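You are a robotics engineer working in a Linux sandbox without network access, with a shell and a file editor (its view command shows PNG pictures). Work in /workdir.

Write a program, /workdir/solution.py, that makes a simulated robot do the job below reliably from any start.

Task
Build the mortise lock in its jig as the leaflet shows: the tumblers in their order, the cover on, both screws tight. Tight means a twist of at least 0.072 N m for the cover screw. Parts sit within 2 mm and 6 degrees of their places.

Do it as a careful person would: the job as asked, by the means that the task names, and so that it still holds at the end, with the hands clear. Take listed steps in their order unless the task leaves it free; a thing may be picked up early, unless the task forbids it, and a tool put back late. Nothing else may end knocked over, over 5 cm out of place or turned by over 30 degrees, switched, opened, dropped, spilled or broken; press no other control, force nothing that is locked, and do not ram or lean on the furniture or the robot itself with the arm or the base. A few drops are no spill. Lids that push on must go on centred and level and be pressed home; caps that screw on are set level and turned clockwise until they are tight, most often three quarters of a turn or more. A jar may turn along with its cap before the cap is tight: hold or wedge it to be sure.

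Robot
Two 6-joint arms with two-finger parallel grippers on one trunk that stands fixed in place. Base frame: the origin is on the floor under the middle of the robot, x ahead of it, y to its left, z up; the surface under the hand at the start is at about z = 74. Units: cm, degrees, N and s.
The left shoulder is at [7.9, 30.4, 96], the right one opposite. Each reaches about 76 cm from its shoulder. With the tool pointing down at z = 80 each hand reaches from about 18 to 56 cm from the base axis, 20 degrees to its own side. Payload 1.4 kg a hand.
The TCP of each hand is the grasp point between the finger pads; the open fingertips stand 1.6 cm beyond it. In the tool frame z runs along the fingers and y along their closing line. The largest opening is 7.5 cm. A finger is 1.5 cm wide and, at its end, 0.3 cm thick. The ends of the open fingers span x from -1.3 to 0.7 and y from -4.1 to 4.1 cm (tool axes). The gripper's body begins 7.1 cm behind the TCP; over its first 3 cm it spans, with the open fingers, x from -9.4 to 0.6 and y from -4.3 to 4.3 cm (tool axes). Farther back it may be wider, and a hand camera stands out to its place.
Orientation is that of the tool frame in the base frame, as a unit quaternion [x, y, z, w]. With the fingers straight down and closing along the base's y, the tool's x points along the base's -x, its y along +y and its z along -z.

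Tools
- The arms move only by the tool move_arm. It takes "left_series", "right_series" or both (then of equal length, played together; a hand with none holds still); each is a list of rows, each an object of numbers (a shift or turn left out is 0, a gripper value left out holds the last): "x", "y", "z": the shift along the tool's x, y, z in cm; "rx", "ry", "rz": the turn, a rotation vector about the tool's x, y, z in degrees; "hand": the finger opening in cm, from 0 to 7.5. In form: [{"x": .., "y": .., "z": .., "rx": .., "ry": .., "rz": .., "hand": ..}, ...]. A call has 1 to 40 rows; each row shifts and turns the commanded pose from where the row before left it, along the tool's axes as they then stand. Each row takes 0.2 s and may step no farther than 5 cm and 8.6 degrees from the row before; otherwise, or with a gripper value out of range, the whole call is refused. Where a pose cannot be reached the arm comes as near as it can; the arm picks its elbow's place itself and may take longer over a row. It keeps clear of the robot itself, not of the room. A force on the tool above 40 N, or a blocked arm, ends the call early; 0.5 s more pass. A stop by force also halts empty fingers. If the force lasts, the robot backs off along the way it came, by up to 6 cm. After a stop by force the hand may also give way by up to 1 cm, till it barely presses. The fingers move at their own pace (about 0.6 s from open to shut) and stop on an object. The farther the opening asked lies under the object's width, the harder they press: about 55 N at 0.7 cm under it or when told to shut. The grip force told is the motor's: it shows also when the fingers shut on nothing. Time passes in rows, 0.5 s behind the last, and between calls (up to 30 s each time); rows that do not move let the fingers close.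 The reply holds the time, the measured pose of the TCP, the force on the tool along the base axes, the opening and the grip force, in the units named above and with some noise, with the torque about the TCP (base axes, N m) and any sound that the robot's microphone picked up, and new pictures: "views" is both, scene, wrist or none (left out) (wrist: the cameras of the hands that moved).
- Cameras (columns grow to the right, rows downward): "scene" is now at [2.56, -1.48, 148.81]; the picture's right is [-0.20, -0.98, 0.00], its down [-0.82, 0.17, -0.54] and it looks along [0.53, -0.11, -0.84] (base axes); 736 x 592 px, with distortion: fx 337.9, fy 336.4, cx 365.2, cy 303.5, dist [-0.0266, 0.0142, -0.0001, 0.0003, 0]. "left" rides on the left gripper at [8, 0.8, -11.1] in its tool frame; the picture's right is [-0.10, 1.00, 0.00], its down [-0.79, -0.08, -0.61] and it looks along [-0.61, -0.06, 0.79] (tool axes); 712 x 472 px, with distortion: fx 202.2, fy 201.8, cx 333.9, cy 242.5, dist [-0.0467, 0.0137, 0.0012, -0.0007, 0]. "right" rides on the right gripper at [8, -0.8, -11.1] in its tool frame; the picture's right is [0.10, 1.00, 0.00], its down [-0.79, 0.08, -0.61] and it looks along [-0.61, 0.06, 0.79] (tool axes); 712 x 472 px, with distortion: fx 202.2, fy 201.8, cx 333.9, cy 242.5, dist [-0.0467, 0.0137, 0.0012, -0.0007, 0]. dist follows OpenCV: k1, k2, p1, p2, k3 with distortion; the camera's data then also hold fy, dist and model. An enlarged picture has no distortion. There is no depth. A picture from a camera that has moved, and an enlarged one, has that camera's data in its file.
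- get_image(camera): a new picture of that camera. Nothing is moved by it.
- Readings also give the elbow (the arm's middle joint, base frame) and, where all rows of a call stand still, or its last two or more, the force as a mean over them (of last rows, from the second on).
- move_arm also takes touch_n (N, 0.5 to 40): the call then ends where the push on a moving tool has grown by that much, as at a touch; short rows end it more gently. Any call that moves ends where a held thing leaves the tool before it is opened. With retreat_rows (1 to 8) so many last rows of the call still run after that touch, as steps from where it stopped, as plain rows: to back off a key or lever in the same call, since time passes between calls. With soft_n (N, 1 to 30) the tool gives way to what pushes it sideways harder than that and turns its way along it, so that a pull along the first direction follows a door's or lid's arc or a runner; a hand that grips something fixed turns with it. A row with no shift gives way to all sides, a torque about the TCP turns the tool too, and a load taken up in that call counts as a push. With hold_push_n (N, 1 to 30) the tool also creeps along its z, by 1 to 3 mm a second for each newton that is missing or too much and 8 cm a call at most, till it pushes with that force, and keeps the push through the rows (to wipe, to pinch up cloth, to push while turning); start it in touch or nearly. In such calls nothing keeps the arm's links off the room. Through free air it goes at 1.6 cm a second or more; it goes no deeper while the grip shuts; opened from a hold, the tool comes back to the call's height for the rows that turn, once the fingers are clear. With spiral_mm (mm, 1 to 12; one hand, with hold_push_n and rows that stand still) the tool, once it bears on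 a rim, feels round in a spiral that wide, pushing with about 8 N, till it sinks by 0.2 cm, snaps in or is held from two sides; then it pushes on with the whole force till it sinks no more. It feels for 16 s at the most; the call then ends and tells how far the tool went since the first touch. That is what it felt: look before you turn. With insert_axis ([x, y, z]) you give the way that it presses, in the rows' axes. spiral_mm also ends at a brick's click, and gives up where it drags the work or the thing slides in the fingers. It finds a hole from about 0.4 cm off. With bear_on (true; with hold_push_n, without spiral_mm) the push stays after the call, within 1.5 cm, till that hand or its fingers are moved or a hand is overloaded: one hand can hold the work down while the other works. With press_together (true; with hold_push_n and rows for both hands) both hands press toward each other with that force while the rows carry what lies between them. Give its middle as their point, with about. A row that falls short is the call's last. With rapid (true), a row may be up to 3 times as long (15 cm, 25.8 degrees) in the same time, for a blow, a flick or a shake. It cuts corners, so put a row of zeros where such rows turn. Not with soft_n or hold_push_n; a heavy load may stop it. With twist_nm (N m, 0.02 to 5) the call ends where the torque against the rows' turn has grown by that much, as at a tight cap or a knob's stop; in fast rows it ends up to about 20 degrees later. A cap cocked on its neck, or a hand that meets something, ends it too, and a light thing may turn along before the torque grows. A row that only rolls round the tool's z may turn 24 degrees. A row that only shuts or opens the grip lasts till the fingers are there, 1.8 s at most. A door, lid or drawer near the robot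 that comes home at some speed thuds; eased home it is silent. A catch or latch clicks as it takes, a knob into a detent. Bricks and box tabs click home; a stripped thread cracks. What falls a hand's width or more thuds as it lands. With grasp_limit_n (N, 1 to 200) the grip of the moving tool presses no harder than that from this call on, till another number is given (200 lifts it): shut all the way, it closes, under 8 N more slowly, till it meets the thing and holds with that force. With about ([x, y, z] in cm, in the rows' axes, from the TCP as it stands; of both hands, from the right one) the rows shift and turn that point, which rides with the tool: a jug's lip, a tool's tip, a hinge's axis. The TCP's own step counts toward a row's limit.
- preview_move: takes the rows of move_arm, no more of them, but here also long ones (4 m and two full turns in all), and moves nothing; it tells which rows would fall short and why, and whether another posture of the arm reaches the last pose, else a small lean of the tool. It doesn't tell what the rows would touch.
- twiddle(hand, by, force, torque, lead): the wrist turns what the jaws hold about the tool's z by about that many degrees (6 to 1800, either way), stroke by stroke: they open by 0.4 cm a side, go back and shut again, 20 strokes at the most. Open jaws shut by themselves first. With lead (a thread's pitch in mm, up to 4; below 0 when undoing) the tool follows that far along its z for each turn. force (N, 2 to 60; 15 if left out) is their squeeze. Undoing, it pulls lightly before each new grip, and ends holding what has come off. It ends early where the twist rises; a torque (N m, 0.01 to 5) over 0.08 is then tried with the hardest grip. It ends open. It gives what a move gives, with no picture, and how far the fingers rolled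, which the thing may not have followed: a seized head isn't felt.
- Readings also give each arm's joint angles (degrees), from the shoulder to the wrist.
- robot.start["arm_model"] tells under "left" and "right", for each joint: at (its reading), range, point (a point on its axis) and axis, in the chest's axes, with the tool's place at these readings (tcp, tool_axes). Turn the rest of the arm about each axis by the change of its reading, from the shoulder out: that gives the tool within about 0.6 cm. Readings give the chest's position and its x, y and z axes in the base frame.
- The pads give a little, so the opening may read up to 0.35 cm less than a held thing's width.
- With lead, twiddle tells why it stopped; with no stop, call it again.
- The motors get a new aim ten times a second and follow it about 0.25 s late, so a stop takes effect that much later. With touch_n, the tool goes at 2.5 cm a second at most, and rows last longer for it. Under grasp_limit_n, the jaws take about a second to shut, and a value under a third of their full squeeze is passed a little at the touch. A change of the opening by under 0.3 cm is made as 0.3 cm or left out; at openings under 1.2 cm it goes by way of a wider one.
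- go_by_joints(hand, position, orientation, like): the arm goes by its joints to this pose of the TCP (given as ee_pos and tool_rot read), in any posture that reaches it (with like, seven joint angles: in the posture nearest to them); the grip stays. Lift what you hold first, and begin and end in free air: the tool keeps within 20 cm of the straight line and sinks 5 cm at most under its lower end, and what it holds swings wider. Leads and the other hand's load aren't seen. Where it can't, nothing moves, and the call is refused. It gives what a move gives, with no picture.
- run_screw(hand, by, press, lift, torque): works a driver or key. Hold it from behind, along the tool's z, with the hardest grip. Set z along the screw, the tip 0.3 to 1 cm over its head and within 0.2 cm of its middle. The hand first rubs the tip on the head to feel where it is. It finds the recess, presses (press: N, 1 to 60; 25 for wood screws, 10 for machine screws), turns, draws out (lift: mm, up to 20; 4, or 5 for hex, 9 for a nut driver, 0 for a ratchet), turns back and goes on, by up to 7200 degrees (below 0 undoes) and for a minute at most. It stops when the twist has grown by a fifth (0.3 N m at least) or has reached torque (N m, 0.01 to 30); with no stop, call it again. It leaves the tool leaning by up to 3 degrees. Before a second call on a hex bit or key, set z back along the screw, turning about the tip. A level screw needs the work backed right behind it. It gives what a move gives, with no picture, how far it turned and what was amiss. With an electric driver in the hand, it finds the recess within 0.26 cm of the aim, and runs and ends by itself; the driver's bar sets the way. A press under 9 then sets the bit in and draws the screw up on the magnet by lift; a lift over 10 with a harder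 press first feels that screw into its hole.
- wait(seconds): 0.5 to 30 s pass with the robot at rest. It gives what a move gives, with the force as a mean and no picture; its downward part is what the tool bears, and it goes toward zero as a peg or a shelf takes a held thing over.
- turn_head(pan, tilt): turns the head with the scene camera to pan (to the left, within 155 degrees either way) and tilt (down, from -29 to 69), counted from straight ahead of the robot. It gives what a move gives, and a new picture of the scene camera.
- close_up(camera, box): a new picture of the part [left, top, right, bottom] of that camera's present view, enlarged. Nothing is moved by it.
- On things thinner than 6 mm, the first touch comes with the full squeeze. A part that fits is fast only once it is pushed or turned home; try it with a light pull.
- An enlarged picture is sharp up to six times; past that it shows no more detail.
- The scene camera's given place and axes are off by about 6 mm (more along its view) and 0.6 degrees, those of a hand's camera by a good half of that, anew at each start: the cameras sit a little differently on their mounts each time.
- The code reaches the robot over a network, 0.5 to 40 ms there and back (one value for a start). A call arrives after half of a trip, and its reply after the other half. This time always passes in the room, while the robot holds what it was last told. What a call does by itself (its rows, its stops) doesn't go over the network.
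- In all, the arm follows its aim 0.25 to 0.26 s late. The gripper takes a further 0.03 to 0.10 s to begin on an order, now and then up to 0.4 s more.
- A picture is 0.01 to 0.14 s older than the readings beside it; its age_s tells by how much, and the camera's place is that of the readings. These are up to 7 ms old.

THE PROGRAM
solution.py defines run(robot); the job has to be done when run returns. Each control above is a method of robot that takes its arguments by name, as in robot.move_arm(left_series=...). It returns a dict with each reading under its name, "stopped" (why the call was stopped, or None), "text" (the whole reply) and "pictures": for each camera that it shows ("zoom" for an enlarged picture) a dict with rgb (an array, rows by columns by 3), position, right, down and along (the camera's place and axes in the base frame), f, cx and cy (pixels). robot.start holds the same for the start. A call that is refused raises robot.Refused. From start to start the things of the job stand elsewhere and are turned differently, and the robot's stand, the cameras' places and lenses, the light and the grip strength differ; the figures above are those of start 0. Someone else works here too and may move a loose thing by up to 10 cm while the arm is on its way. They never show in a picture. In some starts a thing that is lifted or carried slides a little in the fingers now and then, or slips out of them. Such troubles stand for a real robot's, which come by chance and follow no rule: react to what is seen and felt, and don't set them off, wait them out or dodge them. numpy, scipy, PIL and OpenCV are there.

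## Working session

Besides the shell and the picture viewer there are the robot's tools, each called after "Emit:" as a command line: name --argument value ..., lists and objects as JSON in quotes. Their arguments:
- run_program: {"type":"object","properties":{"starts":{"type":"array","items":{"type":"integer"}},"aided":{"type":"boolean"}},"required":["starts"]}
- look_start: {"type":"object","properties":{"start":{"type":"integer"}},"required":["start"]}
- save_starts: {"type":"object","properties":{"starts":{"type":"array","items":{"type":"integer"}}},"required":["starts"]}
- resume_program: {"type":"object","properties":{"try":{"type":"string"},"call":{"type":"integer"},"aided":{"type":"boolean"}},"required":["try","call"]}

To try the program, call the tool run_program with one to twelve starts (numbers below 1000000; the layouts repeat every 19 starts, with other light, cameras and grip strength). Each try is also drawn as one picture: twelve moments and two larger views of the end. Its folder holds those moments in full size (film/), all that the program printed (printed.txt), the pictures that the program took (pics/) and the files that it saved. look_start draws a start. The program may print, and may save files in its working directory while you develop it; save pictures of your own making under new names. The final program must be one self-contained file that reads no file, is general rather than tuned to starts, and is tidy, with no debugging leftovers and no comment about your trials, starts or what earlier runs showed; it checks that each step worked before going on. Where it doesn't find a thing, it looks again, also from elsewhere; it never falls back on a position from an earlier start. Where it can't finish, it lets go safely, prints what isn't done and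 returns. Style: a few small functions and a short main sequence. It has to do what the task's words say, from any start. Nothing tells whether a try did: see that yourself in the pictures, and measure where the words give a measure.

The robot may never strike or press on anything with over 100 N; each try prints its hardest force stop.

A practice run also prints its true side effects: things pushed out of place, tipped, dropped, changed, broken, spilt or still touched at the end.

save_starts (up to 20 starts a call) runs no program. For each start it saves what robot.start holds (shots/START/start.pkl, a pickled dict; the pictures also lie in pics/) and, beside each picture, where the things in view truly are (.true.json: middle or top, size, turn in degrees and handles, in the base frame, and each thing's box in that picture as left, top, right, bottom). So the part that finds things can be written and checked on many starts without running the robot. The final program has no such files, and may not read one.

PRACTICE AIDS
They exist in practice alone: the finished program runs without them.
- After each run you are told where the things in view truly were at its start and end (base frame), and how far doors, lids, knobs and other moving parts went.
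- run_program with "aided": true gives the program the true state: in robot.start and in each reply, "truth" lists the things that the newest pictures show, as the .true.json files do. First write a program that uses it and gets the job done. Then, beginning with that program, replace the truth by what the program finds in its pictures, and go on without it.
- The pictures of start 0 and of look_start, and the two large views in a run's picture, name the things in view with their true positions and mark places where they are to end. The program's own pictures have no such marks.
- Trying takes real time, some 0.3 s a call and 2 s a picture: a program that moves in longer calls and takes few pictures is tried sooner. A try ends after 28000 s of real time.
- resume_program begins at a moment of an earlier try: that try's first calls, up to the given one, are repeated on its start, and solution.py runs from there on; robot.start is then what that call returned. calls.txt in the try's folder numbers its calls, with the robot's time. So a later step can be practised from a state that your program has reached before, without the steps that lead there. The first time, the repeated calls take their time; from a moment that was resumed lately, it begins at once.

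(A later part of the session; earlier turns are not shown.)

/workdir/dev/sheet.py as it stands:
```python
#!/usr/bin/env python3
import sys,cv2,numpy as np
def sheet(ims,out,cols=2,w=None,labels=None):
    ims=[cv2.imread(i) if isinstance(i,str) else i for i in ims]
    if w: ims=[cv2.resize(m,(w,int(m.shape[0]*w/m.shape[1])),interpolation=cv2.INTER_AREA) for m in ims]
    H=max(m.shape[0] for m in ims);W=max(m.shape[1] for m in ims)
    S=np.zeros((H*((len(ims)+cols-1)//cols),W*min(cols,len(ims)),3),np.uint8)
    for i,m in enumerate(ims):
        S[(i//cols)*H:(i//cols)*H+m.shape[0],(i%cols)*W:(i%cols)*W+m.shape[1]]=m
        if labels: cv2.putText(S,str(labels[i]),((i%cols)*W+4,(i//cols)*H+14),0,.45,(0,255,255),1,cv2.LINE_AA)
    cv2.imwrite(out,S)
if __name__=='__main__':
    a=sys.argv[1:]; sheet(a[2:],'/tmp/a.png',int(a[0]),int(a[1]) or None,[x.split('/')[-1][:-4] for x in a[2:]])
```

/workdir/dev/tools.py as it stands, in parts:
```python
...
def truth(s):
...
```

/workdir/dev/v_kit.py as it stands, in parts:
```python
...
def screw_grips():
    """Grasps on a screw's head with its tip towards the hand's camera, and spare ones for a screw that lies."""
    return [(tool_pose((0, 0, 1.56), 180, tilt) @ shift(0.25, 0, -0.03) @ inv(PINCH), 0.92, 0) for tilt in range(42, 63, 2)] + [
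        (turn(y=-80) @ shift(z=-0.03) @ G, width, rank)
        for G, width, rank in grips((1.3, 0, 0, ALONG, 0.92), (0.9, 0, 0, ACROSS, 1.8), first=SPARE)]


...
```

```bash
cd /workdir/dev; cat v_cell.py v_hand.py v_job.py
```

```text
# ---------------------------------------------------------------- the bench and getting about on it

FLAT = 1, 1, 0.3, 3, 3, 10  # how loosely a thing that lies on the bench is fitted


class Cell:
    """The two arms and what is known of the bench. Places count from where the head saw the lock."""

    def __init__(self, robot):
        self.robot, self.arms, self.parts = robot, (Arm(robot, 'left'), Arm(robot, 'right')), kit()
        self.lock = self.leaflet = self.rack = self.top = None
        self.rests = []

    def other(self, arm):
        return self.arms[arm is self.arms[0]]

    def things(self, but=None):
        """The placed shapes of all that stands on the bench."""
        placed = [(LOCK, self.lock), (LEAFLET, self.leaflet), (RACK, self.rack), (DRIVER, None if self.rack is None else self.rack @ shift(z=15.6)), *[(p.shape, p.pose) for p in self.parts if p is not but]]
        return [(shape, T) for shape, T in placed if T is not None]

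    def obstacles(self, but=None, ground=TABLE):
        return [(STAND, np.eye(4)), (TABLETOP, shift(z=min(ground, BOARD + 0.3))), *self.rests, *self.things(but)]

    def blockers(self, but=None):
        """All that may hide a part from a camera."""
        return [(shape, T) for shape, T in self.things(but) + self.arms[0].body() + self.arms[1].body()
                if but is None or T is not but.pose]


def room(cell, arm, q, others):
    """How clear of the bench's things, and with a wider berth of the other arm's shapes, the arm is at each q."""
    balls = arm.balls(q)
    return np.minimum(clearance(cell.obstacles(), balls, 4.0), clearance(others, balls, 8.0) - 4.0)


def route(cell, arm, goal, others):
    """Stops that lead the arm to the goal, drawn in no more than the things in the way call for; or None."""
    inward = np.array([0, 1, 1, 1, 1, 0])
    for a, b in sorted(product((0, 0.2, 0.5, 1), repeat=2), key=sum):
        stops = np.array([arm.q, arm.q + a * inward * (TUCKED - arm.q), goal + b * inward * (TUCKED - goal), goal])
        path = np.vstack([np.linspace(p, q, int(np.abs(q - p).max() / 3) + 2) for p, q in zip(stops, stops[1:])])
        gaps, tips = room(cell, arm, path, others), arm.tool(path)[:, :3, 3]
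        needed = np.min([gaps[k] - 0.3 + 0.1 * np.linalg.norm(tips - tips[k], axis=1) for k in (0, -1)], 0)
        if (gaps >= np.minimum(needed, 2.5)).all():
            return stops[1:]


def travel(cell, arm, goal, hand=None):
    """Take the arm to these joint angles; the other arm makes way if it has to."""
    other = cell.other(arm)
    stops = route(cell, arm, goal, other.body()) if room(cell, arm, goal, other.body()) > 0 else None
    if stops is None:
        away = route(cell, other, other.parked, arm.body())
        if away is not None:
            other.glide(*away)
        stops = route(cell, arm, goal, other.body())
    if stops is None:
        raise Setback('the %s arm finds no free way' % arm.side)
    arm.glide(*stops, hand=hand)
    if np.abs(arm.q - goal).max() > 3:
        arm.glide(goal)


def park(cell):
    for arm in cell.arms:
        if np.abs(arm.q - arm.parked).max() > 5:
            travel(cell, arm, arm.parked)


def viewpoints(cell, arm, point, distances, margin, others):
    """Joint angles at which the arm is clear of everything and its camera has the point in view beyond the fingers."""
    spots = np.array([apply(arm.eye, d * np.array([u, v, 1]) / norm([u, v, 1]))
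                      for u, v, d in product((-0.6, 0, 0.6), (-0.7, -0.35), distances)])
    T = np.array([tool_pose(point, yaw, tilt) for yaw, tilt in product(range(-150, 151, 20), range(-15, 61, 15))])
    q = arm.joints_for((T[:, None] @ np.array([shift(*-spot) for spot in spots])).reshape(-1, 4, 4))
    q = np.vstack([arm.q, q[np.isfinite(q).all(1)]])
    seen = apply(inv(arm.tool() @ arm.eye), point)
    good = np.r_[abs(seen[0]) < 0.8 * seen[2] and -0.85 < seen[1] / seen[2] < -0.25, np.ones(len(q) - 1, bool)]
    return q[good & (room(cell, arm, q, others) > margin)]


def take_stock(cell):
    """Survey the bench with the head, and note where the fixtures and the loose parts are."""
    park(cell)
    top = cell.top = survey(cell.robot)
    masks = on_table(top)

    def best(shape, attitudes, level, least, slack=FLAT):
        found = detect(top, masks, shape, attitudes, level, slack)
        return found[0][1] if found and found[0][0] > least else None
    for name, shape in ('lock', LOCK), ('leaflet', LEAFLET_FOOT), ('rack', RACK_BLOCK):
        if getattr(cell, name) is None:
            setattr(cell, name, best(shape, turned(most=60), TABLE, 0.8, (1, 1, 0.01, 0.05, 0.05, 10)))
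        if getattr(cell, name) is None:
            raise Setback('the %s is not to be seen' % name)
    loose = [p for p in cell.parts if not p.done]
    for part in loose:
        part.pose = None
    for shape, T in cell.things():
        masks = without(top, masks, shape, T, 8)
    masks = without(top, masks, OUT_OF_REACH, shift(z=TABLE))
    for part in sorted(loose, key=lambda p: -p.shape.radius):
        if part.shape is SCREW and not cell.rests:
            cell.rests = white_rests(top, masks)
        for shape, T in cell.rests * (part.shape is SCREW):
            masks = without(top, masks, shape, T, 4)
        part.pose = best(part.shape, turned(part.attitude), part.level, 1.05)
        if part.pose is not None:
            masks = without(top, masks, part.shape, part.pose)


def view_of_lock(cell, arm, point, radius, reach=0.0):
    """A picture near the lock whose camera pose is set right by the lock in it, and how well the lock was found."""
    view, lock = arm.look(point, radius), [(LOCK, cell.lock), *[(COVER, p.pose) for p in cell.parts if p.shape is COVER and p.done]]
    blockers = [(shape, T) for shape, T in cell.blockers() if shape not in dict(lock)]
    scope = dict(rolls=range(-6, 7, 2), zooms=np.arange(0.88, 1.13, 0.04)) if reach else {}
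    M, quality = locate([view], lock, shift(*point), np.repeat([0.2 + reach / 2, 0.3 + reach], 3), blockers, reach + 0.6,
                        spread=4 + 2 * reach, **scope)
    view.pose = inv(M) @ view.pose
    return view, quality


def find_fingers(arm):
    """Correct the camera's place on the hand by how it sees the open fingers."""
    T = arm.tool()
    view = arm.look(T[:3, 3], 4.5)
    M, quality = locate([view], arm.hand()[:2], T, np.repeat([0.4, 0.5], 3), (), 1.0, spread=6)
    if quality < 0.2:
        raise Setback('the %s camera does not see its fingers' % arm.side)
    arm.eye = inv(M @ T) @ view.pose


def calibrate(cell, arm):
    """Learn the arm's errors from looks at the lock in postures as unlike as can be."""
    middle, other = cell.lock[:3, 3], cell.other(arm)
    q = viewpoints(cell, arm, middle, (23, 28), 3.9, other.body(other.parked))
    q = q[(arm.tool(q) @ arm.eye)[:, 2, 3] > middle[2] + 17]
    apart = -np.abs(q - np.median(q, 0)).sum(1)
    for k in range(9):
        goal = q[np.argmax(apart)]
        apart = np.minimum(apart if k else np.inf, np.linalg.norm((q - goal) * [3, 2, 2, 2, 1.5, 0.7], axis=1))
        travel(cell, arm, goal, hand=6)
        if k == 0:
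            find_fingers(arm)
        view, quality = view_of_lock(cell, arm, middle, 12, 2 if arm.fixes else 6)
        if quality > 0.6:
            arm.learn(view.pose @ inv(arm.eye))
        if len(arm.fixes) == 7:
            return
    if len(arm.fixes) < 4:
        raise Setback('the %s camera does not find the lock' % arm.side)


# ---------------------------------------------------------------- picking up

HOVER = 3.5  # how high above a grasp the hand arrives and leaves
LEANS = [np.eye(4)] + [turn(z=a) @ turn(x=lean) @ turn(z=-a) for lean in (10, 20) for a in range(0, 360, 45)]


def ease(cell, arm, part, poses, G, widths):
    """How roomy and easy grasps on a part at these poses are for the arm; -inf where they won't do."""
    ground = carry(poses, part.shape.points)[..., 2].min() - part.raised
    layout = (poses @ G).shape[:-2]
    tools, widths = (poses @ G).reshape(-1, 4, 4), np.broadcast_to(widths, layout).ravel()
    q, merit = arm.joints_for(tools), np.full(len(tools), -np.inf)
    i = np.flatnonzero(np.isfinite(q).all(1))
    if len(i):
        high = arm.joints_for(shift(z=HOVER) @ tools[i], q[i])
        balls, obstacles = arm.balls(q[i], widths[i]), cell.obstacles(part, ground)
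        thin = balls[0, :, 3] == 0
        fingers, rest = clearance(obstacles, balls[:, thin], 0.35), clearance(obstacles, balls[:, ~thin], 2.5)
        strain = sum((1 - np.minimum(p - arm.chain.low, arm.chain.high - p) / 12).clip(0).sum(1) for p in (q[i], high))
        merit[i] = np.where((fingers > -0.06) & (rest > 0) & np.isfinite(strain), 5 * fingers + 0.8 * rest - strain - 2 * tools[i, 2, 2], -np.inf)
    return merit.reshape(layout)


def ease_of_taking(cell, arm, part):
    """ease for each grasp of a part where it lies; the grasp that the hand already hovers over gets a bonus."""
    G, widths, ranks = part.grasps
    away = as_six(inv(shift(z=-HOVER) @ arm.tool()) @ part.pose @ G) / np.repeat([4, 14], 3)
    return ease(cell, arm, part, part.pose, G, widths + part.opening) - 0.5 * ranks + 0.6 * (np.abs(away).max(1) < 1)


def choose_grasp(cell, part, goals, spare=False):
    """The best arm, grasp, width and goal for taking a part from where it lies to one of the goals; or None."""
    G, widths, ranks = part.grasps
    best, plan = -np.inf, None
    for arm in cell.arms:
        here = np.where(spare | (ranks < SPARE), ease_of_taking(cell, arm, part), -np.inf)
        i = np.argsort(-here)[:min(np.isfinite(here).sum(), 4000 // len(goals))]
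        merit = here[i] + ease(cell, arm, part, goals[:, None], G[i], widths[i] + 0.4) if len(i) else here[:1]
        if merit.max() > best:
            goal, k = np.unravel_index(merit.argmax(), merit.shape)
            best, plan = merit.max(), (arm, G[i[k]], widths[i[k]], goals[goal])
    return plan


def free_places(cell, part):
    """Poses in which a part would lie on the bare mat."""
    low, high = part.shape.corners.min(0), part.shape.corners.max(0)
    footprint = np.array([(*p, 0) for p in product(*np.linspace(low, high, 7).T[:2], (low[2], high[2]))])
    bare = cv2.distanceTransform(cv2.medianBlur(cell.top.colours['mat'].astype(np.uint8), 3), cv2.DIST_L2, 3)
    poses = np.array([shift(x, y) @ T for T in [lying(part.shape, turn(z=yaw) @ part.attitude, 0, 0, TABLE) for yaw in range(0, 360, 20)]
                      for x, y in product(range(24, 60, 3), range(-66, 56, 3))])
    spots = carry(poses, footprint)
    pixels = cell.top.pixels(spots[..., :3]).clip(0, cell.top.size - 1).astype(int)
    even = bare[pixels[..., 1], pixels[..., 0]].min(1) > 2.2 * cell.top.scale(cell.lock[:3, 3])
    return poses[even][clearance(cell.things(but=part), spots[even], 4.0) > 3]


def choose_relay(cell, part, seats):
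    """Like choose_grasp, with a goal on the bench from which the part can be taken to a seat."""
    G, widths, ranks = part.grasps
    chance = np.random.default_rng(0)
    places = chance.permutation(free_places(cell, part))[:400]
    onward = np.full(len(places), -np.inf)
    for arm in cell.arms:
        there = ease(cell, arm, part, seats[:, None], G, widths + 0.4).max(0) - 0.5 * ranks
        usable = np.flatnonzero(np.isfinite(there) & (ranks < SPARE))
        if len(usable) and len(places):
            i = chance.choice(usable, (len(places), 10))
            onward = np.maximum(onward, (there[i] + ease(cell, arm, part, places[:, None], G[i], widths[i] + part.opening)).max(1))
    order = np.argsort(-onward)[:np.isfinite(onward).sum()]
    return next(filter(None, (choose_grasp(cell, part, places[order[k:k + 15]], True) for k in range(0, len(order), 15))), None)


def refine(views, shape, T, frame, slack, blockers, reach=0.3, turns=(np.eye(4),)):
    """A shape's pose near T, or near a turn of it, that fits the views best; and how well it does."""
    M, quality = locate(views, [(shape, T)], frame, slack, blockers, reach, turns, 6)
    return M @ T, quality


def spot(cell, arm, part, reach):
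    """Look for a loose part within reach of where it was last seen. Notes its pose, and tells whether it is there."""
    (x, y, _), radius = part.middle, part.shape.radius + reach
    view = arm.look(part.middle, radius)
    top = overhead([view], x - radius - 2, x + radius + 2, y - radius - 2, y + radius + 2, np.clip(150 / radius, 14, 35))
    masks = {name: mask & top.rgb.any(2) for name, mask in top.colours.items()}
    for shape, T in arm.hand()[:2] + cell.things(but=part):
        masks = without(top, masks, shape, T)
    found = detect(top, masks, part.shape, turned(part.attitude), part.level, FLAT)
    if not found or found[0][0] < 0.95:
        return False
    T = found[0][1]
    slack, turns = ((1, 1, 0.02, 1, 1, 10), LEANS[:1]) if part.shape is SCREW else ((1, 1, 0.3, 6, 6, 10), LEANS)
    T, quality = refine([view], part.shape, T, shift(*apply(T, part.shape.middle)), slack, arm.hand(), turns=turns)
    if quality > 0.5:
        part.pose = T
    return quality > 0.5


def approach(cell, part, planner):
    """Bring a hand over a loose part, looking until the planner's grasp on it is settled. Returns the plan."""
    seen = False
    for _ in range(5):
        plan = planner()
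        if plan is None:
            raise Setback('the %s cannot be reached' % part.name)
        arm, G, width, _ = plan
        hover = shift(z=HOVER) @ part.pose @ G
        if seen and alike(PALM, hover, arm.tool(), 4, 20):
            return plan
        travel(cell, arm, arm.joints_for(hover), hand=min(width + 4, 7.5))
        seen = spot(cell, arm, part, 2.5)
        if not seen and not spot(cell, arm, part, 11):
            part.pose = None
            break
    raise Setback('the %s is not where it was' % part.name)


def feel_for_screw(arm, part, G):
    """Touch the ground beside a screw, and put the screw on that level along the line on which it was seen."""
    head = apply(part.pose, [0, 0, 1.56])
    sight = head - (arm.tool() @ arm.eye)[:3, 3]
    arm.move(shift(z=1.0) @ part.pose @ G)
    arm.press(sink=1.9)
    ground = min(apply(T, shape.corners)[:, 2].min() for shape, T in arm.hand()[:2]) - 0.05
    say('  ground',ground,head[2]) # DEBUG
    part.pose = shift(*sight * (ground + 0.42 - head[2]) / sight[2]) @ part.pose
    arm.move(shift(z=1.6) @ part.pose @ G)


def grasp(cell, arm, part, G, width):
    """Close on a part from above and lift it."""
    depth = 0.05
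    if part.shape is SCREW:
        feel_for_screw(arm, part, G)
        depth = -0.25
    arm.move(shift(z=1.6) @ part.pose @ G, hand=width + part.opening)
    arm.settle(shift(z=1.4) @ part.pose @ G, 0.1, 0.3)
    for _ in range(3):
        arm.move(shift(z=depth) @ part.pose @ G)
        if depth - 0.14 < (arm.tool() - part.pose @ G)[2, 3] < 0.19:
            break
    say('  at grasp',((arm.tool()-part.pose@G)@PINCH)[:3,3]) # DEBUG
    arm.grip(0, part.squeeze)
    if not max(width - 0.4, 0.15) < arm.width < width + 0.2:
        arm.grip(width + part.opening)
        arm.move(shift(z=HOVER) @ arm.tool())
        raise Setback('the fingers did not close on the %s' % part.name)
    arm.load, part.pose = [(part.shape, inv(G))], None
    arm.move(shift(z=HOVER) @ arm.tool())
    check_load(cell, arm, part, [arm.look(*load_view(arm))], turns=(0, -10, 10))


def load_view(arm):
    """The middle of what an arm holds, and the radius that takes it in."""
    (shape, held), = arm.load
    return apply(arm.tool() @ held, shape.middle), shape.radius + 0.6


def check_load(cell, arm, part, views, turns=(0,)):
    """Note how the part now sits in the fingers, and return its pose."""
    tool = arm.tool()
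    leans = [turn(*tool[:3, 1] * angle) for angle in turns]
    blockers = [(shape, T) for shape, T in cell.blockers() if shape is not part.shape or T is part.pose]
    T, quality = refine(views, part.shape, tool @ arm.load[0][1], tool @ PINCH, (0.15, 0.05, 0.15, 2, 5, 3), blockers, 0.4, leans)
    if quality < 0.4 or arm.width < 0.2:
        raise Setback('the %s is not in the fingers' % part.name)
    arm.load = [(part.shape, inv(tool) @ T)]
    return T


# ---------------------------------------------------------------- putting in

def tool_for(arm, pose, height=0.0):
    """The tool pose that has the arm's load this high over a pose."""
    return shift(z=height) @ pose @ inv(arm.load[0][1])


def post_observer(cell, arm, q, marks):
    """Bring the other camera to where it sees these points well, and from another side than the arm's own at q."""
    other, point, body = cell.other(arm), marks.mean(0), arm.body(q)
    options = viewpoints(cell, other, point, (17, 21, 26, 32), 1.0, body + arm.body())
    eyes = (other.tool(options) @ other.eye)[:, :3, 3]
    sights, own = eyes - point, (arm.tool(q) @ arm.eye)[:3, 3] - point
    seen = np.mean([~np.any([shape.hides(apply(inv(T), eyes), apply(inv(T), mark)) for shape, T in body[:6] + cell.things()], 0)
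                    for mark in marks], 0)
    distance = np.linalg.norm(sights, axis=1)
    worth = seen * np.linalg.norm(np.cross(sights, own), axis=1) * (0.3 + (sights[:, 2] / distance).clip(0, 0.65)) / distance ** 1.7
    for goal in options[np.argsort(-worth * np.where((options == other.q).all(1), 1.25, 1))]:
        if (goal == other.q).all():
            return
        stops = route(cell, other, goal, arm.body())
        if stops is not None:
            return other.glide(*stops, hand=7.5)
    raise Setback('the %s camera finds no place to watch from' % other.side)


def watch(cell, arms, point, radius):
    """What these arms' cameras see of a place in the lock."""
    views = []
    for arm in arms:
        view, quality = view_of_lock(cell, arm, point, max(radius, 3.8))
        if quality < 0.45:
            raise Setback('the %s camera has lost the lock' % arm.side)
        arm.nudge(view.pose @ inv(arm.eye))
        views.append(view)
    return views


def watchers(cell, arm, shape):
    """The arms whose cameras see both the lock and a thing at this arm's hand; the cover hides the lock from its own."""
    return [cell.other(arm)] if shape is COVER else [arm, cell.other(arm)]


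def sight_load(cell, arm, part):
    return check_load(cell, arm, part, watch(cell, watchers(cell, arm, part.shape), *load_view(arm)))


def seated(part, T, seat, height, angle=5.5):
    """Whether a part at T is over its seat, within this height of it and this angle."""
    miss = apply(T, part.shape.middle) - apply(seat, part.shape.middle)
    return norm(miss[:2]) < 0.17 + 0.012 * part.shape.radius and abs(miss[2]) < height and norm(rotvec(T @ inv(seat))) < angle


def try_entry(cell, arm, part, seat, wiggle):
    """One go at lining the held part up and pressing it in, feeling about on the rim with wiggle N. Tells if it is down."""
    arm.settle(tool_for(arm, seat, part.entry + 0.3), 0.15, 0.2, sinking=True)
    sight_load(cell, arm, part)
    arm.settle(tool_for(arm, seat, part.entry + 0.3), 0.07, 0.15, sinking=True, tries=8)
    rim = tool_for(arm, seat, max(part.entry - 0.6, 0))
    pushes = [(0, 0), *wiggle * np.array([(1, 1), (-1, -1), (1, -1), (-1, 1), (0, 0)])][:6 if wiggle else 1]
    arm.press(*[(rim, (x, y, -1)) for x, y in pushes], (tool_for(arm, seat), (0, 0, -3.5)),
              sink=(arm.tool() - tool_for(arm, seat, part.entry - 0.05))[2, 3])
    if seated(part, sight_load(cell, arm, part), seat, part.drop, 10):
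        return True
    arm.move(tool_for(arm, seat, part.entry + 1.0))


def let_go(arm, part, opening):
    arm.follow([arm.q])
    arm.grip(arm.width + opening)
    part.pose, arm.load = arm.tool() @ arm.load[0][1], []
    arm.move(shift(z=HOVER) @ arm.tool())


def put_down(cell, arm, part, place):
    travel(cell, arm, arm.joints_for(tool_for(arm, place, HOVER)))
    arm.move(tool_for(arm, place, 0.5))
    arm.press((tool_for(arm, place), (0, 0, -1)), sink=0.7)
    let_go(arm, part, 1.5)


def put_in(cell, arm, part, seat):
    """Line the held part up over its seat under both cameras, lower it in, let go and check that it sits."""
    high, low = (arm.joints_for(tool_for(arm, seat, part.entry + h)) for h in (2.5, 0.3))
    travel(cell, arm, high)
    marks = part.shape.corners[np.linspace(0, len(part.shape.corners) - 1, 12).astype(int)]
    post_observer(cell, arm, low, np.vstack([apply(shift(z=h) @ seat, marks) for h in (0.1, part.entry + 0.3)]))
    sight_load(cell, arm, part)
    if not any(try_entry(cell, arm, part, seat, wiggle) for wiggle in (0, 1, 1, 0, 1.5, 1.5)):
        raise Setback('the %s does not go in' % part.name)
    let_go(arm, part, 0.6)
    check_seated(cell, arm, part, seat)


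def check_seated(cell, arm, part, seat):
    views = watch(cell, watchers(cell, arm, part.shape), part.middle, part.shape.radius + 0.6)
    part.pose, quality = refine(views, part.shape, seat, shift(*part.middle), (0.2, 0.2, 0.2, 3, 3, 5), cell.blockers(but=part))
    part.done = quality > 0.4 and seated(part, part.pose, seat, 0.2)
    if not part.done:
        raise Setback('the %s does not sit right' % part.name)
    part.pose = seat


# ---------------------------------------------------------------- the job

def fetch_and_fit(cell, part):
    """Take a part to its seat, or, where no one grasp serves for that, to a better place on the bench."""
    seats = cell.lock @ part.seat @ np.array(part.same)
    arm, G, width, goal = approach(cell, part, lambda: choose_grasp(cell, part, seats) or choose_relay(cell, part, seats))
    grasp(cell, arm, part, G, width)
    (put_in if (goal == seats).all((1, 2)).any() else put_down)(cell, arm, part, goal)
```

```bash
cd /workdir/dev; cat x30.py x_log.py x_log2.py m lg show.py alld.py t7.py t8.py
```

```text
def run(robot):
    cell=resumed(robot,33,'end'); p=cell.parts[11]; p.done=True; p.pose=cell.lock@p.seat
    try:
        take_stock(cell); say([p.middle for p in cell.parts[12:]])
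        if cell.parts[12].middle[0]<35: cell.parts[12].pose,cell.parts[13].pose=cell.parts[13].pose,cell.parts[12].pose
        for part in cell.parts[12:]:
            mark(part.name)
            while not part.done: fetch_and_fit(cell,part)
    except Exception: say(trace())
    mark('end')


import sys,pickle,time,builtins,traceback
np.set_printoptions(suppress=True,linewidth=200,precision=2)
LOG=[]; CELL=[None]; T0=time.time()
def keep(v,tag,**k):
    LOG.append(dict(tag=tag,f=v.f,centre=v.centre,pose=v.pose,**k)); v.tag=tag
    cv2.imwrite('p_%s.jpg'%tag,v.rgb[...,::-1],[cv2.IMWRITE_JPEG_QUALITY,97])
    return v
def snap():
    c=CELL[0]
    return dict(lock=c.lock,leaflet=c.leaflet,rack=c.rack,rests=[s.corners for s,_ in c.rests],parts=[(p.pose,p.done) for p in c.parts],
        arms=[dict(q=a.q,command=a.command,width=a.width,errors=a.errors,eye=a.eye,fixes=list(a.fixes),load=[([p.shape for p in c.parts].index(s),h) for s,h in a.load]) for a in c.arms],calls=NCALL[0])
def restore(c,s,move=True):
    c.lock,c.leaflet,c.rack=s['lock'],s['leaflet'],s['rack']; c.rests=[(Shape(x),np.eye(4)) for x in s['rests']]
    for p,(T,d) in zip(c.parts,s['parts']): p.pose,p.done=T,d
    for a,d in zip(c.arms,s['arms']):
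        a.q,a.command,a.width,a.errors,a.eye,a.fixes=d['q'],d['command'],d['width'],d['errors'],d['eye'],d['fixes']; a.load=[(c.parts[i].shape,h) for i,h in d['load']]
NCALL=[0]
class Counting:
    def __init__(s,r): s.r=r; s.start=r.start; s.Refused=r.Refused
    def __getattr__(s,n):
        f=getattr(s.r,n)
        def g(*a,**k):
            NCALL[0]+=1; out=f(*a,**k)
            if out.get('stopped'): say('  STOPPED',n,out['stopped'])
            return out
        return g
def trace(): return ' < '.join('%s:%d'%(f.name,f.lineno) for f in traceback.extract_tb(sys.exc_info()[2])[::-1] if f.name!='g')+' '+repr(sys.exc_info()[1])
def save():
    pickle.dump(LOG,open('log.pkl','wb'))
OUT=open('log.txt','w')
def say(*a): builtins.print('[%d %.0fs]'%(NCALL[0],time.time()-T0),*a,file=OUT,flush=True)
_look=Arm.look
def look(self,point,radius):
    return keep(_look(self,point,radius),'%04d%s'%(NCALL[0],self.side[0]),state=snap(),point=point,radius=radius)
Arm.look=look
_survey=survey
def survey(robot): return keep(_survey(robot),'%04dtop'%NCALL[0],state=snap())
_init=Cell.__init__
def init(self,robot):
    _init(self,Counting(robot)); CELL[0]=self
    pickle.dump(dict(robot.start,pictures={k:dict(p,rgb=np.zeros(p['rgb'].shape[:2]+(0,))) for k,p in robot.start['pictures'].items()}),open('start.pkl','wb'))
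Cell.__init__=init
_vol=view_of_lock
def view_of_lock(cell,arm,point,radius,*a,**k):
    before=arm.tool()@arm.eye; v,q=_vol(cell,arm,point,radius,*a,**k)
    say('lock',v.tag,'q %.2f'%q,as_six(shift(*-np.array(point))@v.pose@inv(before)@shift(*point))); LOG[-1]['anchored']=v.pose
    return v,q
_ff=find_fingers
def find_fingers(arm):
    e=arm.eye; _ff(arm); say('eye',as_six(arm.eye@inv(e)))


def traced(name,show):
    f=globals()[name]
    def g(*a,**k):
        t=time.time(); out=f(*a,**k)
        try: say(name,*show(out,*a,**k))
        except Exception as e: say(name,'??',repr(e))
        return out
    globals()[name]=g
def tilt_of(T): return np.degrees(np.arccos(np.clip(abs(T[2,2]),0,1)))
def gdesc(T):
    h=np.degrees(np.arctan2(-T[0,1],T[1,1])); return 'h%.0f t%.0f'%(h,np.degrees(np.arcsin(T[0,2]*np.cos(np.radians(h))+T[1,2]*np.sin(np.radians(h)))))
traced('choose_grasp',lambda o,c,p,g,*a:[p.name,None] if o is None else [p.name,o[0].side,'w',o[2],'pick',gdesc(p.pose@o[1]),'place',gdesc(o[3]@o[1])])
def fitted(v,s,T):
    for e in LOG[-4:]:
        if e['tag'] in [x.tag for x in v]: e['fitted']=[([p.shape for p in CELL[0].parts].index(s),T)]
    return ','.join(x.tag for x in v)
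traced('refine',lambda o,v,s,T,*a,**k:[fitted(v,s,o[0]),'q %.2f'%o[1],as_six(shift(*-apply(T,s.middle))@o[0]@inv(T)@shift(*apply(T,s.middle)))])
traced('spot',lambda o,c,a,p,r:[p.name,o,p.middle,'yaw %.0f tilt %.0f'%(yaw_of(p.pose),tilt_of(p.pose))])
traced('seated',lambda o,p,T,s,*a:[o,as_six(shift(*-apply(s,p.shape.middle))@T@inv(s)@shift(*apply(s,p.shape.middle)))])
traced('post_observer',lambda o,c,a,q,m:[gdesc(c.other(a).tool()),((c.other(a).tool()@c.other(a).eye)[:3,3]-m.mean(0)).round(),'own',((a.tool(q)@a.eye)[:3,3]-m.mean(0)).round()])
_settle=Arm.settle
def settle(self,T,*a,**k):
    seq=[]; f=self.follow
    def g(path,*b,**kk):
        r=f(path,*b,**kk); seq.append(','.join('%.0f'%x for x in ((self.tool()-T)@PINCH)[:3,3]*100)); return r
    self.follow=g
    try: _settle(self,T,*a,**k)
    finally: del self.follow
    say('  settle',' '.join(seq))
Arm.settle=settle
_grip=Arm.grip
def grip(self,w,*a,**k):
    _grip(self,w,*a,**k); say('  grip',round(w,2),self.width,self.reply[self.side+'_gripper_force'])
Arm.grip=grip
def mark(tag): LOG.append(dict(tag=tag,state=snap())); say('=====',tag); save()
def resumed(robot,n,tag):
    import glob
    cell=Cell.__new__(Cell); d=glob.glob('/workdir/runs/%03d_*'%n)[0]
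    class R: start=pickle.load(open(d+'/start.pkl','rb'))
    _init(cell,R); CELL[0]=cell; cell.robot=Counting(robot); pickle.dump(R.start,open('start.pkl','wb'))
    L={e['tag']:e for e in pickle.load(open(d+'/log.pkl','rb'))}; restore(cell,L[tag]['state']); NCALL[0]=L[tag]['state']['calls']
    for a in cell.arms: a.robot=cell.robot
    e=[e for t,e in L.items() if t.endswith('top')][-1]
    cell.top=keep(View(dict(rgb=cv2.imread(d+'/p_%s.jpg'%e['tag'])[...,::-1],f=e['f'],cx=e['centre'][0],cy=e['centre'][1]),e['pose']),e['tag'],state=snap())
    return cell
#!/bin/bash
cd /workdir/dev; python3 mk.py v_geom v_case v_parts v_chain v_arm v_scene v_kit v_cell v_hand v_job "$@"
#!/bin/bash
# lg run[_startN] [grep -v pattern]
cat /workdir/runs/$1*/log.txt | grep -v "${2:- lock 0\|refine}" | sed 's/^\[\([0-9]*\) [0-9]*s\]/\1/; s/\[ /[/g; s/ 0\./ ./g; s/-0\./-./g; s/\[0\./[./g' | tr -s ' ' | cut -c1-220
#!/usr/bin/env python3
"""show.py run[:start] cols tags... : pictures with the state's overlay (r: raw)"""
from alld import *
n,_,s=sys.argv[1].partition(':'); L=logof(int(n),s or None); cols=int(sys.argv[2]); ims=[]; tags=list(L)
for t in sys.argv[3:]:
    raw=t.startswith('r'); t=t.lstrip('r'); t=[k for k in tags if k.startswith('%04d'%int(t))][0]
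    c,a,v=scene(L[t]); v.pose=L[t].get('anchored',v.pose)
    items=L[t].get('fitted'); items=[(c.parts[i].shape,T) for i,T in items] if items else [(s,T) for s,T in c.blockers() if s in [p.shape for p in c.parts]]
    im=v.rgb[...,::-1].copy() if raw else overlay(v,items+([(LOCK,c.lock)] if 'anchored' in L[t] and os.environ.get('LOCK') else []),sp=4)
    im=cv2.resize(im,(712,472),interpolation=cv2.INTER_AREA); cv2.putText(im,t,(5,20),0,.7,(0,255,255),2); ims.append(im)
while len(ims)%cols: ims.append(ims[0]*0)
im=np.vstack([np.hstack(ims[k:k+cols]) for k in range(0,len(ims),cols)]); f=min(1,float(os.environ.get('W',1500))/im.shape[1])
cv2.imwrite('/tmp/a.png',cv2.resize(im,None,fx=f,fy=f,interpolation=cv2.INTER_AREA))
from tools import *
for n in 'v_geom v_case v_parts v_chain v_arm v_scene v_kit v_cell v_hand v_job'.split():
    if os.path.exists('/workdir/dev/'+n+'.py'): exec(compile(open('/workdir/dev/'+n+'.py').read(),n,'exec'))
import tools; tools.View=View
def restore(c,s):
    c.lock,c.leaflet,c.rack=s['lock'],s['leaflet'],s['rack']; c.rests=[(Shape(x),np.eye(4)) for x in s['rests']]
    for p,(T,d) in zip(c.parts,s['parts']): p.pose,p.done=T,d
    for a,d in zip(c.arms,s['arms']):
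        a.q,a.command,a.width,a.errors,a.eye,a.fixes=d['q'],d['command'],d['width'],d['errors'],d['eye'],d['fixes']; a.load=[(c.parts[i].shape,h) for i,h in d['load']]
def scene(e):
    """cell, arm, view for a log entry"""
    class R: start=pickle.load(open('/workdir/shots/0/start.pkl','rb'))
    if os.path.exists(e['dir']+'/start.pkl'): R.start=pickle.load(open(e['dir']+'/start.pkl','rb'))
    c=Cell(R); restore(c,e['state'])
    if 'f' not in e: return c,None,None
    v=View(dict(rgb=cv2.imread(e['dir']+'/p_%s.jpg'%e['tag'])[...,::-1],f=e['f'],cx=e['centre'][0],cy=e['centre'][1]),e['pose'])
    a=c.arms[e['tag'][-1]=='r']; a.look=lambda *x: v
    return c,a,v
from alld import *
def gdesc(T):
    h=np.degrees(np.arctan2(-T[0,1],T[1,1])); return 'h%.0f t%.0f'%(h,np.degrees(np.arcsin(T[0,2]*np.cos(np.radians(h))+T[1,2]*np.sin(np.radians(h)))))
class R:
    start=pickle.load(open('/workdir/shots/0/start.pkl','rb'))
T=tops()
for s in (map(int,sys.argv[1:]) if sys.argv[1:] else T):
    c=Cell(R); top=T[s](); import alld
    alld.survey=lambda r: top; alld.park=lambda c: None
    f='/tmp/stock%d.pkl'%s
    if os.path.exists(f):
        d=pickle.load(open(f,'rb')); c.top=top; c.lock,c.leaflet,c.rack=d[:3]; c.rests=[(Shape(x),np.eye(4)) for x in d[3]]
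        for p,P in zip(c.parts,d[4]): p.pose=P
    else:
        take_stock(c); pickle.dump((c.lock,c.leaflet,c.rack,[x.corners for x,_ in c.rests],[p.pose for p in c.parts]),open(f,'wb'))
    out=[]; t0=time.time()
    for p in c.parts:
        seats=c.lock@p.seat@np.array(p.same)
        if p.pose is None: out.append('%s MISSING'%p.name)
        else:
            pl=choose_grasp(c,p,seats)
            if pl is None:
                pl=choose_relay(c,p,seats)
                if pl is None: out.append('%s NONE %s'%(p.name,p.middle[:2].round()))
                else:
                    o='%s relay %s'%(p.name,pl[0].side[0]); p.pose=pl[3]; pl=choose_grasp(c,p,seats)
                    out.append(o+(pl[0].side[0] if pl else ' FAIL'))
            if pl and 'screw' in p.name: out.append('(%s>%s)'%(gdesc(p.pose@pl[1]),gdesc(pl[3]@pl[1])))
        p.pose=seats[0]; p.done=True
    print(s,'%.0fs'%(time.time()-t0),'; '.join(out),flush=True)
from alld import *
p=kit()[12]; G,w,r=p.grasps; print(len(G),np.bincount(r))
P=lying(SCREW,p.attitude,0,0,0)
for g in G[::3]:
    T=P@g; print(np.degrees(np.arcsin(T[0,2])).round(), apply(inv(T),apply(P,[[0,0,1.56],[0,0,0]])).ravel(), apply(T,FINGERS[0].corners)[:,2].min().round(2))
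```

```bash
cd /workdir/dev; cat tools.py; python3 - <<'E'
from alld import *
for s in range(19):
    try:
        t=truth(s)
    except Exception as e:
        print(s,e); continue
    if s==0: print(t if not isinstance(t,dict) else list(t.items())[:40])
    break
E
```

```text
import pickle,json,glob,os,sys,time
from v_geom import *
from sheet import sheet
np.set_printoptions(suppress=True,linewidth=200,precision=3)
def rd(n): return glob.glob('/workdir/runs/%03d_*'%n)[0]
def load(n):
    d=rd(n); out={}
    for e in pickle.load(open(d+'/log.pkl','rb')):
        p=dict(e['pic']); p['rgb']=cv2.imread(d+'/p_%s.png'%e['tag'])[...,::-1]; v=View(p); v.e=e; out[e['tag']]=v
    return out
def loadpic(f):
    p=json.load(open(f+'.json')); p['rgb']=cv2.imread(f+'.png')[...,::-1]; return View(p)
def rectify(v,T,z,x0,x1,y0,y1,s,grid=1):
    xs=np.arange(x1,x0,-1/s);ys=np.arange(y1,y0,-1/s)
    P=np.stack(np.broadcast_arrays(xs[:,None],ys[None],z),-1)
    im=cv2.remap(v.rgb,v.pixels(apply(T,P)).astype(np.float32),None,cv2.INTER_CUBIC)[...,::-1].copy()
    o=im.copy()
    for x in np.arange(np.ceil(x0/grid)*grid,x1,grid):
        r=int(round((x1-x)*s));cv2.line(o,(0,r),(im.shape[1],r),(0,255,255),1);cv2.putText(im,'%g'%round(x,2),(0,r-2),0,.4,(0,0,255),1)
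    for y in np.arange(np.ceil(y0/grid)*grid,y1,grid):
        c=int(round((y1-y)*s));cv2.line(o,(c,0),(c,im.shape[0]),(0,255,255),1);cv2.putText(im,'%g'%round(y,2),(c+2,10),0,.4,(0,0,255),1)
    return cv2.addWeighted(im,.75,o,.25,0)
def overlay(v,items,up=1,crop=None,sp=3):
    im=v.rgb[...,::-1].copy()
    if up!=1: im=cv2.resize(im,None,fx=up,fy=up,interpolation=cv2.INTER_CUBIC)
    allp=[]
    for k,(S,T) in enumerate(items):
        eye=apply(inv(T),v.pose[:3,3]); P,_=S.edges(eye,sp/up/v.scale(apply(T,S.middle))); px=v.pixels(apply(T,P)); px=px[v.holds(px,0)]; allp.append(px)
        q=np.round((px+.5)*up-.5).astype(int); im[q[:,1],q[:,0]]=[(0,0,255),(0,255,255),(255,0,255),(0,255,0)][k%4]
    if crop is not None and len(allp[0]):
        a=(np.maximum(allp[0].min(0)-crop,0)*up).astype(int);b=((allp[0].max(0)+crop)*up).astype(int); im=im[a[1]:b[1],a[0]:b[0]]
    return im

def match_edges(view, pixels, normals, spread):
    """Offset of the likeliest picture edge from each model edge point, and a weight for it."""
    reach = int(2.5 * spread + 2)
    step = view.steps(pixels, normals, reach)
    left, mid, right = step[:, :-2], step[:, 1:-1], step[:, 2:]
    peak = (mid >= left) & (mid > right)
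    offset = np.arange(1 - reach, reach) + (0.5 * (right - left) / np.maximum(2 * mid - left - right, 1e-6)).clip(-1, 1)
    score = peak * mid ** 2 / (mid ** 2 + 25) * mid ** 0.25 / 2 * np.exp(-0.5 * (offset / spread) ** 2)
    best = score.argmax(1)
    rows = np.arange(len(best))
    return offset[rows, best], score[rows, best]


def load2(n,start=None):
    d=glob.glob('/workdir/runs/%03d_start%s'%(n,'*' if start is None else start))[0]; out={}
    for e in pickle.load(open(d+'/log.pkl','rb')):
        v=View(dict(rgb=cv2.imread(d+'/p_%s.png'%e['tag'])[...,::-1],f=e['f'],cx=e['centre'][0],cy=e['centre'][1]),e['pose']); v.e=e; out[e['tag']]=v
    return out

def tops():
    out={}
    for d in sorted(glob.glob('/workdir/runs/01[4-5]_start*')):
        n,s=os.path.basename(d).split('_start'); out[int(s)]=lambda n=int(n),s=s: load2(n,s)['top']
    return out
def truth(s):
    out={}
    for f in glob.glob('/workdir/shots/%d/**/*.true.json'%(s%19),recursive=True):
        for t in json.load(open(f))['things']:
            k=t['name']
            if k in out and np.linalg.norm(np.subtract(out[k]['centre'],t['centre']))>1: k+='2'
            out[k]=t
    return out

def logof(n,start=None):
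    d=glob.glob('/workdir/runs/%03d_start%s'%(n,'*' if start is None else start))[0]; out={}
    for e in pickle.load(open(d+'/log.pkl','rb')):
        e['dir']=d; out[e['tag']]=e
    return out
[('latch bolt', {'name': 'latch bolt', 'centre': [51.6, 31.4, 74.8], 'size': [2.4, 8.1, 1.5], 'yaw': -113.0, 'tilt': 0, 'foot_top_z': [74.0, 75.5], 'box': [316, 242, 333, 274]}), ('bolt spring', {'name': 'bolt spring', 'centre': [43.0, 10.1, 75.1], 'size': [1.2, 2.8, 1.2], 'yaw': -90.0, 'tilt': 9, 'foot_top_z': [74.4, 75.8], 'box': [206, 236, 219, 249]}), ('spindle follower', {'name': 'spindle follower', 'centre': [32.8, 8.9, 75.6], 'size': [4.7, 2.3, 2.2], 'yaw': 60.0, 'tilt': 0, 'foot_top_z': [74.5, 76.6], 'box': [158, 194, 191, 209]}), ('return rocker', {'name': 'return rocker', 'centre': [50.9, 7.3, 74.7], 'size': [3.7, 1.5, 1.5], 'yaw': 31.0, 'tilt': 0, 'foot_top_z': [74.0, 75.5], 'box': [213, 264, 229, 277]}), ('throw cam', {'name': 'throw cam', 'centre': [38.7, 6.2, 75.2], 'size': [2.6, 1.6, 1.5], 'yaw': -104.0, 'tilt': 0, 'foot_top_z': [74.5, 76.0], 'box': [176, 223, 191, 234]}), ('clutch motor', {'name': 'clutch motor', 'centre': [33.7, -2.1, 74.7], 'size': [1.8, 2.8, 1.4], 'yaw': 178.0, 'tilt': 0, 'foot_top_z': [74.0, 75.4], 'box': [116, 205, 141, 219]}), ('deadbolt', {'name': 'deadbolt', 'centre': [51.2, -64.0, 74.8], 'size': [3.4, 9.8, 1.5], 'yaw': -40.0, 'tilt': 0, 'foot_top_z': [74.0, 75.5], 'box': [-56, 295, 7, 314]}), ('brass tumbler', {'name': 'brass tumbler', 'centre': [33.0, -39.8, 75.4], 'size': [2.2, 5.2, 0.3], 'yaw': -92.0, 'tilt': 0, 'foot_top_z': [75.3, 75.6], 'box': [-53, 239, -36, 251]}), ('black tumbler', {'name': 'black tumbler', 'centre': [32.8, -45.3, 75.4], 'size': [2.2, 5.2, 0.3], 'yaw': -92.0, 'tilt': 0, 'foot_top_z': [75.3, 75.6]}), ('steel tumbler',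 {'name': 'steel tumbler', 'centre': [33.2, -34.3, 75.4], 'size': [2.2, 5.2, 0.3], 'yaw': -92.0, 'tilt': 0, 'foot_top_z': [75.3, 75.6], 'box': [-53, 225, -7, 248]}), ('bolt switch', {'name': 'bolt switch', 'centre': [29.7, -57.1, 74.7], 'size': [1.0, 2.0, 1.4], 'yaw': -27.0, 'tilt': 0, 'foot_top_z': [74.0, 75.4]}), ('mortise cover', {'name': 'mortise cover', 'centre': [29.0, -20.2, 76.1], 'size': [17.6, 9.8, 1.4], 'yaw': 73.0, 'tilt': 5, 'foot_top_z': [74.5, 77.7], 'box': [-55, 174, 84, 236]}), ('cover screw', {'name': 'cover screw', 'centre': [26.8, -37.0, 74.6], 'size': [0.9, 0.9, 1.8], 'yaw': -178.0, 'tilt': 101, 'foot_top_z': [74.0, 75.2]}), ('cover screw2', {'name': 'cover screw', 'centre': [45.1, -39.7, 74.8], 'size': [0.9, 0.9, 1.8], 'yaw': -82.0, 'tilt': 80, 'foot_top_z': [74.1, 75.6], 'box': [23, 276, 36, 282]}), ('bolt parts board', {'name': 'bolt parts board', 'centre': [37.2, -41.5, 74.8], 'size': [23.0, 20.0, 1.7], 'yaw': -92.0, 'tilt': 0, 'foot_top_z': [74.0, 75.7], 'box': [-54, 204, 76, 290]}), ('electric cross screwdriver', {'name': 'electric cross screwdriver', 'centre': [58.5, -41.5, 89.9], 'size': [4.2, 4.2, 13.4], 'yaw': -88.0, 'tilt': 0, 'foot_top_z': [83.2, 96.6], 'box': [-72, 340, 44, 428]})]
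```

View /workdir/start0/pics/000_scene.png

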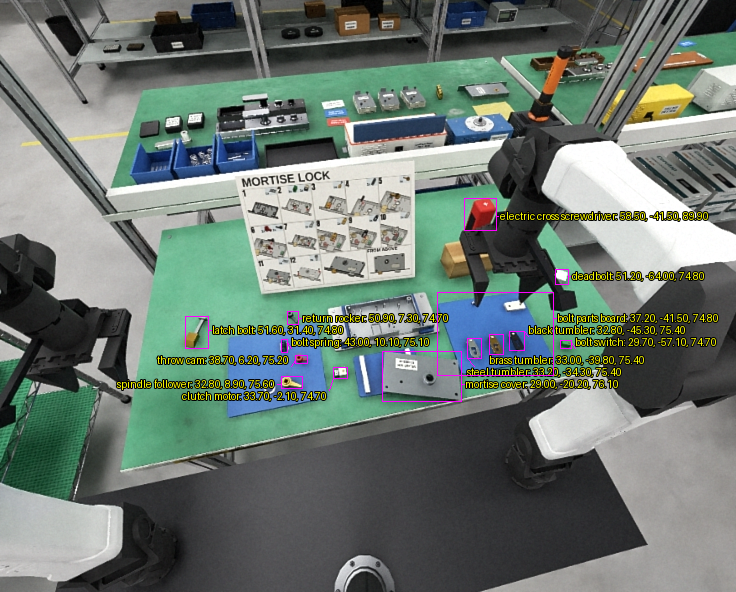

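```bash
cd /workdir/dev; python3 - <<'E'
from alld import *
for s in range(19):
    t=truth(s)
    print(s,[(v['centre'],v['yaw'],v['tilt']) for k,v in t.items() if 'cover screw' in k],[(k[:8],v['centre'],v['yaw']) for k,v in t.items() if 'driver' in k or 'case' in k])
E
ls /workdir/runs | tail -30; cat mk.py
```

```text
0 [([26.8, -37.0, 74.6], -178.0, 101), ([45.1, -39.7, 74.8], -82.0, 80)] [('electric', [58.5, -41.5, 89.9], -88.0)]
1 [([29.0, -41.4, 74.9], -76.0, 79), ([44.9, -23.7, 74.3], -163.0, 80)] [('electric', [54.7, -28.1, 89.9], -56.0)]
2 [([58.1, -37.3, 74.9], 115.0, 79)] [('mortise ', [55.3, -5.0, 76.0], -90.0)]
3 [([29.7, -28.4, 74.6], 134.0, 102), ([36.6, -50.7, 74.3], -23.0, 80)] []
4 [([38.2, -25.3, 74.9], -108.0, 79), ([28.4, -19.5, 74.3], -172.0, 80)] []
5 [([35.0, -32.5, 74.6], 141.0, 101)] [('electric', [65.4, -36.2, 89.9], -63.0)]
6 [([48.9, -39.3, 74.6], -132.0, 99), ([43.0, -25.8, 74.8], 23.0, 80)] []
7 [([48.4, -49.2, 74.3], 88.0, 80), ([51.5, -48.2, 74.3], -146.0, 80)] []
8 [([24.5, -41.7, 74.3], -163.0, 80), ([44.9, -66.3, 74.3], 73.0, 80)] []
9 [([28.5, -38.5, 74.3], -171.0, 80), ([44.4, -57.9, 74.3], -119.0, 80)] [('mortise ', [50.3, -5.0, 76.0], -90.0)]
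10 [([58.3, -38.1, 74.7], 2.0, 109), ([47.1, -44.1, 74.8], -51.0, 80)] []
11 [([28.1, -10.0, 74.3], 141.0, 80)] [('mortise ', [50.3, 5.0, 76.0], -90.0)]
12 [([47.6, -36.3, 74.8], 93.0, 80), ([34.7, -52.1, 74.4], -148.0, 79)] []
13 [([41.8, -19.3, 74.3], -12.0, 80), ([48.6, -43.9, 74.9], 4.0, 79)] [('mortise ', [55.3, -10.0, 76.0], -90.0)]
14 [([29.4, -19.4, 74.3], -74.0, 80), ([50.7, -37.2, 74.9], -165.0, 79)] []
15 [([38.3, -55.2, 74.3], 91.0, 80)] [('mortise ', [45.3, -10.0, 76.0], -90.0)]
16 [([29.5, -41.6, 74.3], 107.0, 80), ([28.2, -36.2, 74.3], -96.0, 80)] []
17 [([50.6, -16.4, 74.9], -135.0, 79), ([35.3, -44.4, 74.3], -133.0, 80)] [('mortise ', [50.3, 5.0, 76.0], -90.0)]
18 [([33.0, -23.5, 74.3], -138.0, 80), ([35.0, -39.6, 74.3], -154.0, 80)] []
015_start25
015_start26
015_start27
015_start28
015_start29
015_start30
015_start31
015_start32
016_start26
017_start26
018_start19
019_start19
020_start19
021_start19
022_start19
023_start19
024_start19
025_start19
026_start19
027_start19
028_start19
029_start19
030_start19
031_start19
032_start19
033_start19
034_start19
035_start19
036_start19
037_start19
#!/usr/bin/env python3
import sys
open('/workdir/solution.py','w').write(''.join(open('/workdir/dev/%s.py'%n).read() for n in sys.argv[1:]))
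compile(open('/workdir/solution.py').read(),'s','exec')
```

```bash
cd /workdir/dev; sed -i 's/tool_pose((0, 0, 1.56), 180, tilt)/tool_pose((0, 0, 1.56), 0, tilt)/' v_kit.py; python3 t8.py | head -12; rm -f /tmp/stock19.pkl; python3 t7.py 19 20; ./m x_log x_log2 x30
```

```text
95 [11  0  0 42 42]
-38.0 [-0.4    0.     1.33   0.644  0.     2.489] -0.11
-32.0 [-0.4    0.     1.33   0.759  0.     2.374] 0.05
-26.0 [-0.4    0.     1.33   0.862  0.     2.247] 0.06
-20.0 [-0.4    0.     1.33   0.951  0.     2.11 ] 0.08
-54.0 [-0.555  0.     1.302  0.129  0.     2.704] -3.0
-36.0 [-0.5    0.     1.38   0.583  0.     2.502] 0.14
-18.0 [-0.423  0.     1.377  0.954  0.     2.109] 0.14
0.0 [-0.386  0.     1.299  1.15   0.     1.57 ] 0.15
18.0 [-0.326  0.     1.523  1.219  0.     1.306] 0.15
36.0 [-0.182  0.     1.658  1.22   0.     0.974] 0.15
54.0 [-0.023  0.     1.684  1.099  0.     0.601] 0.15
19 11s deadbolt relay rr; left screw relay rl; (h40 t-28>h24 t52); right screw relay rr; (h-160 t-28>h60 t52)
20 6s (h103 t-28>h-24 t52); right screw relay rr; (h-100 t-28>h12 t52)
```

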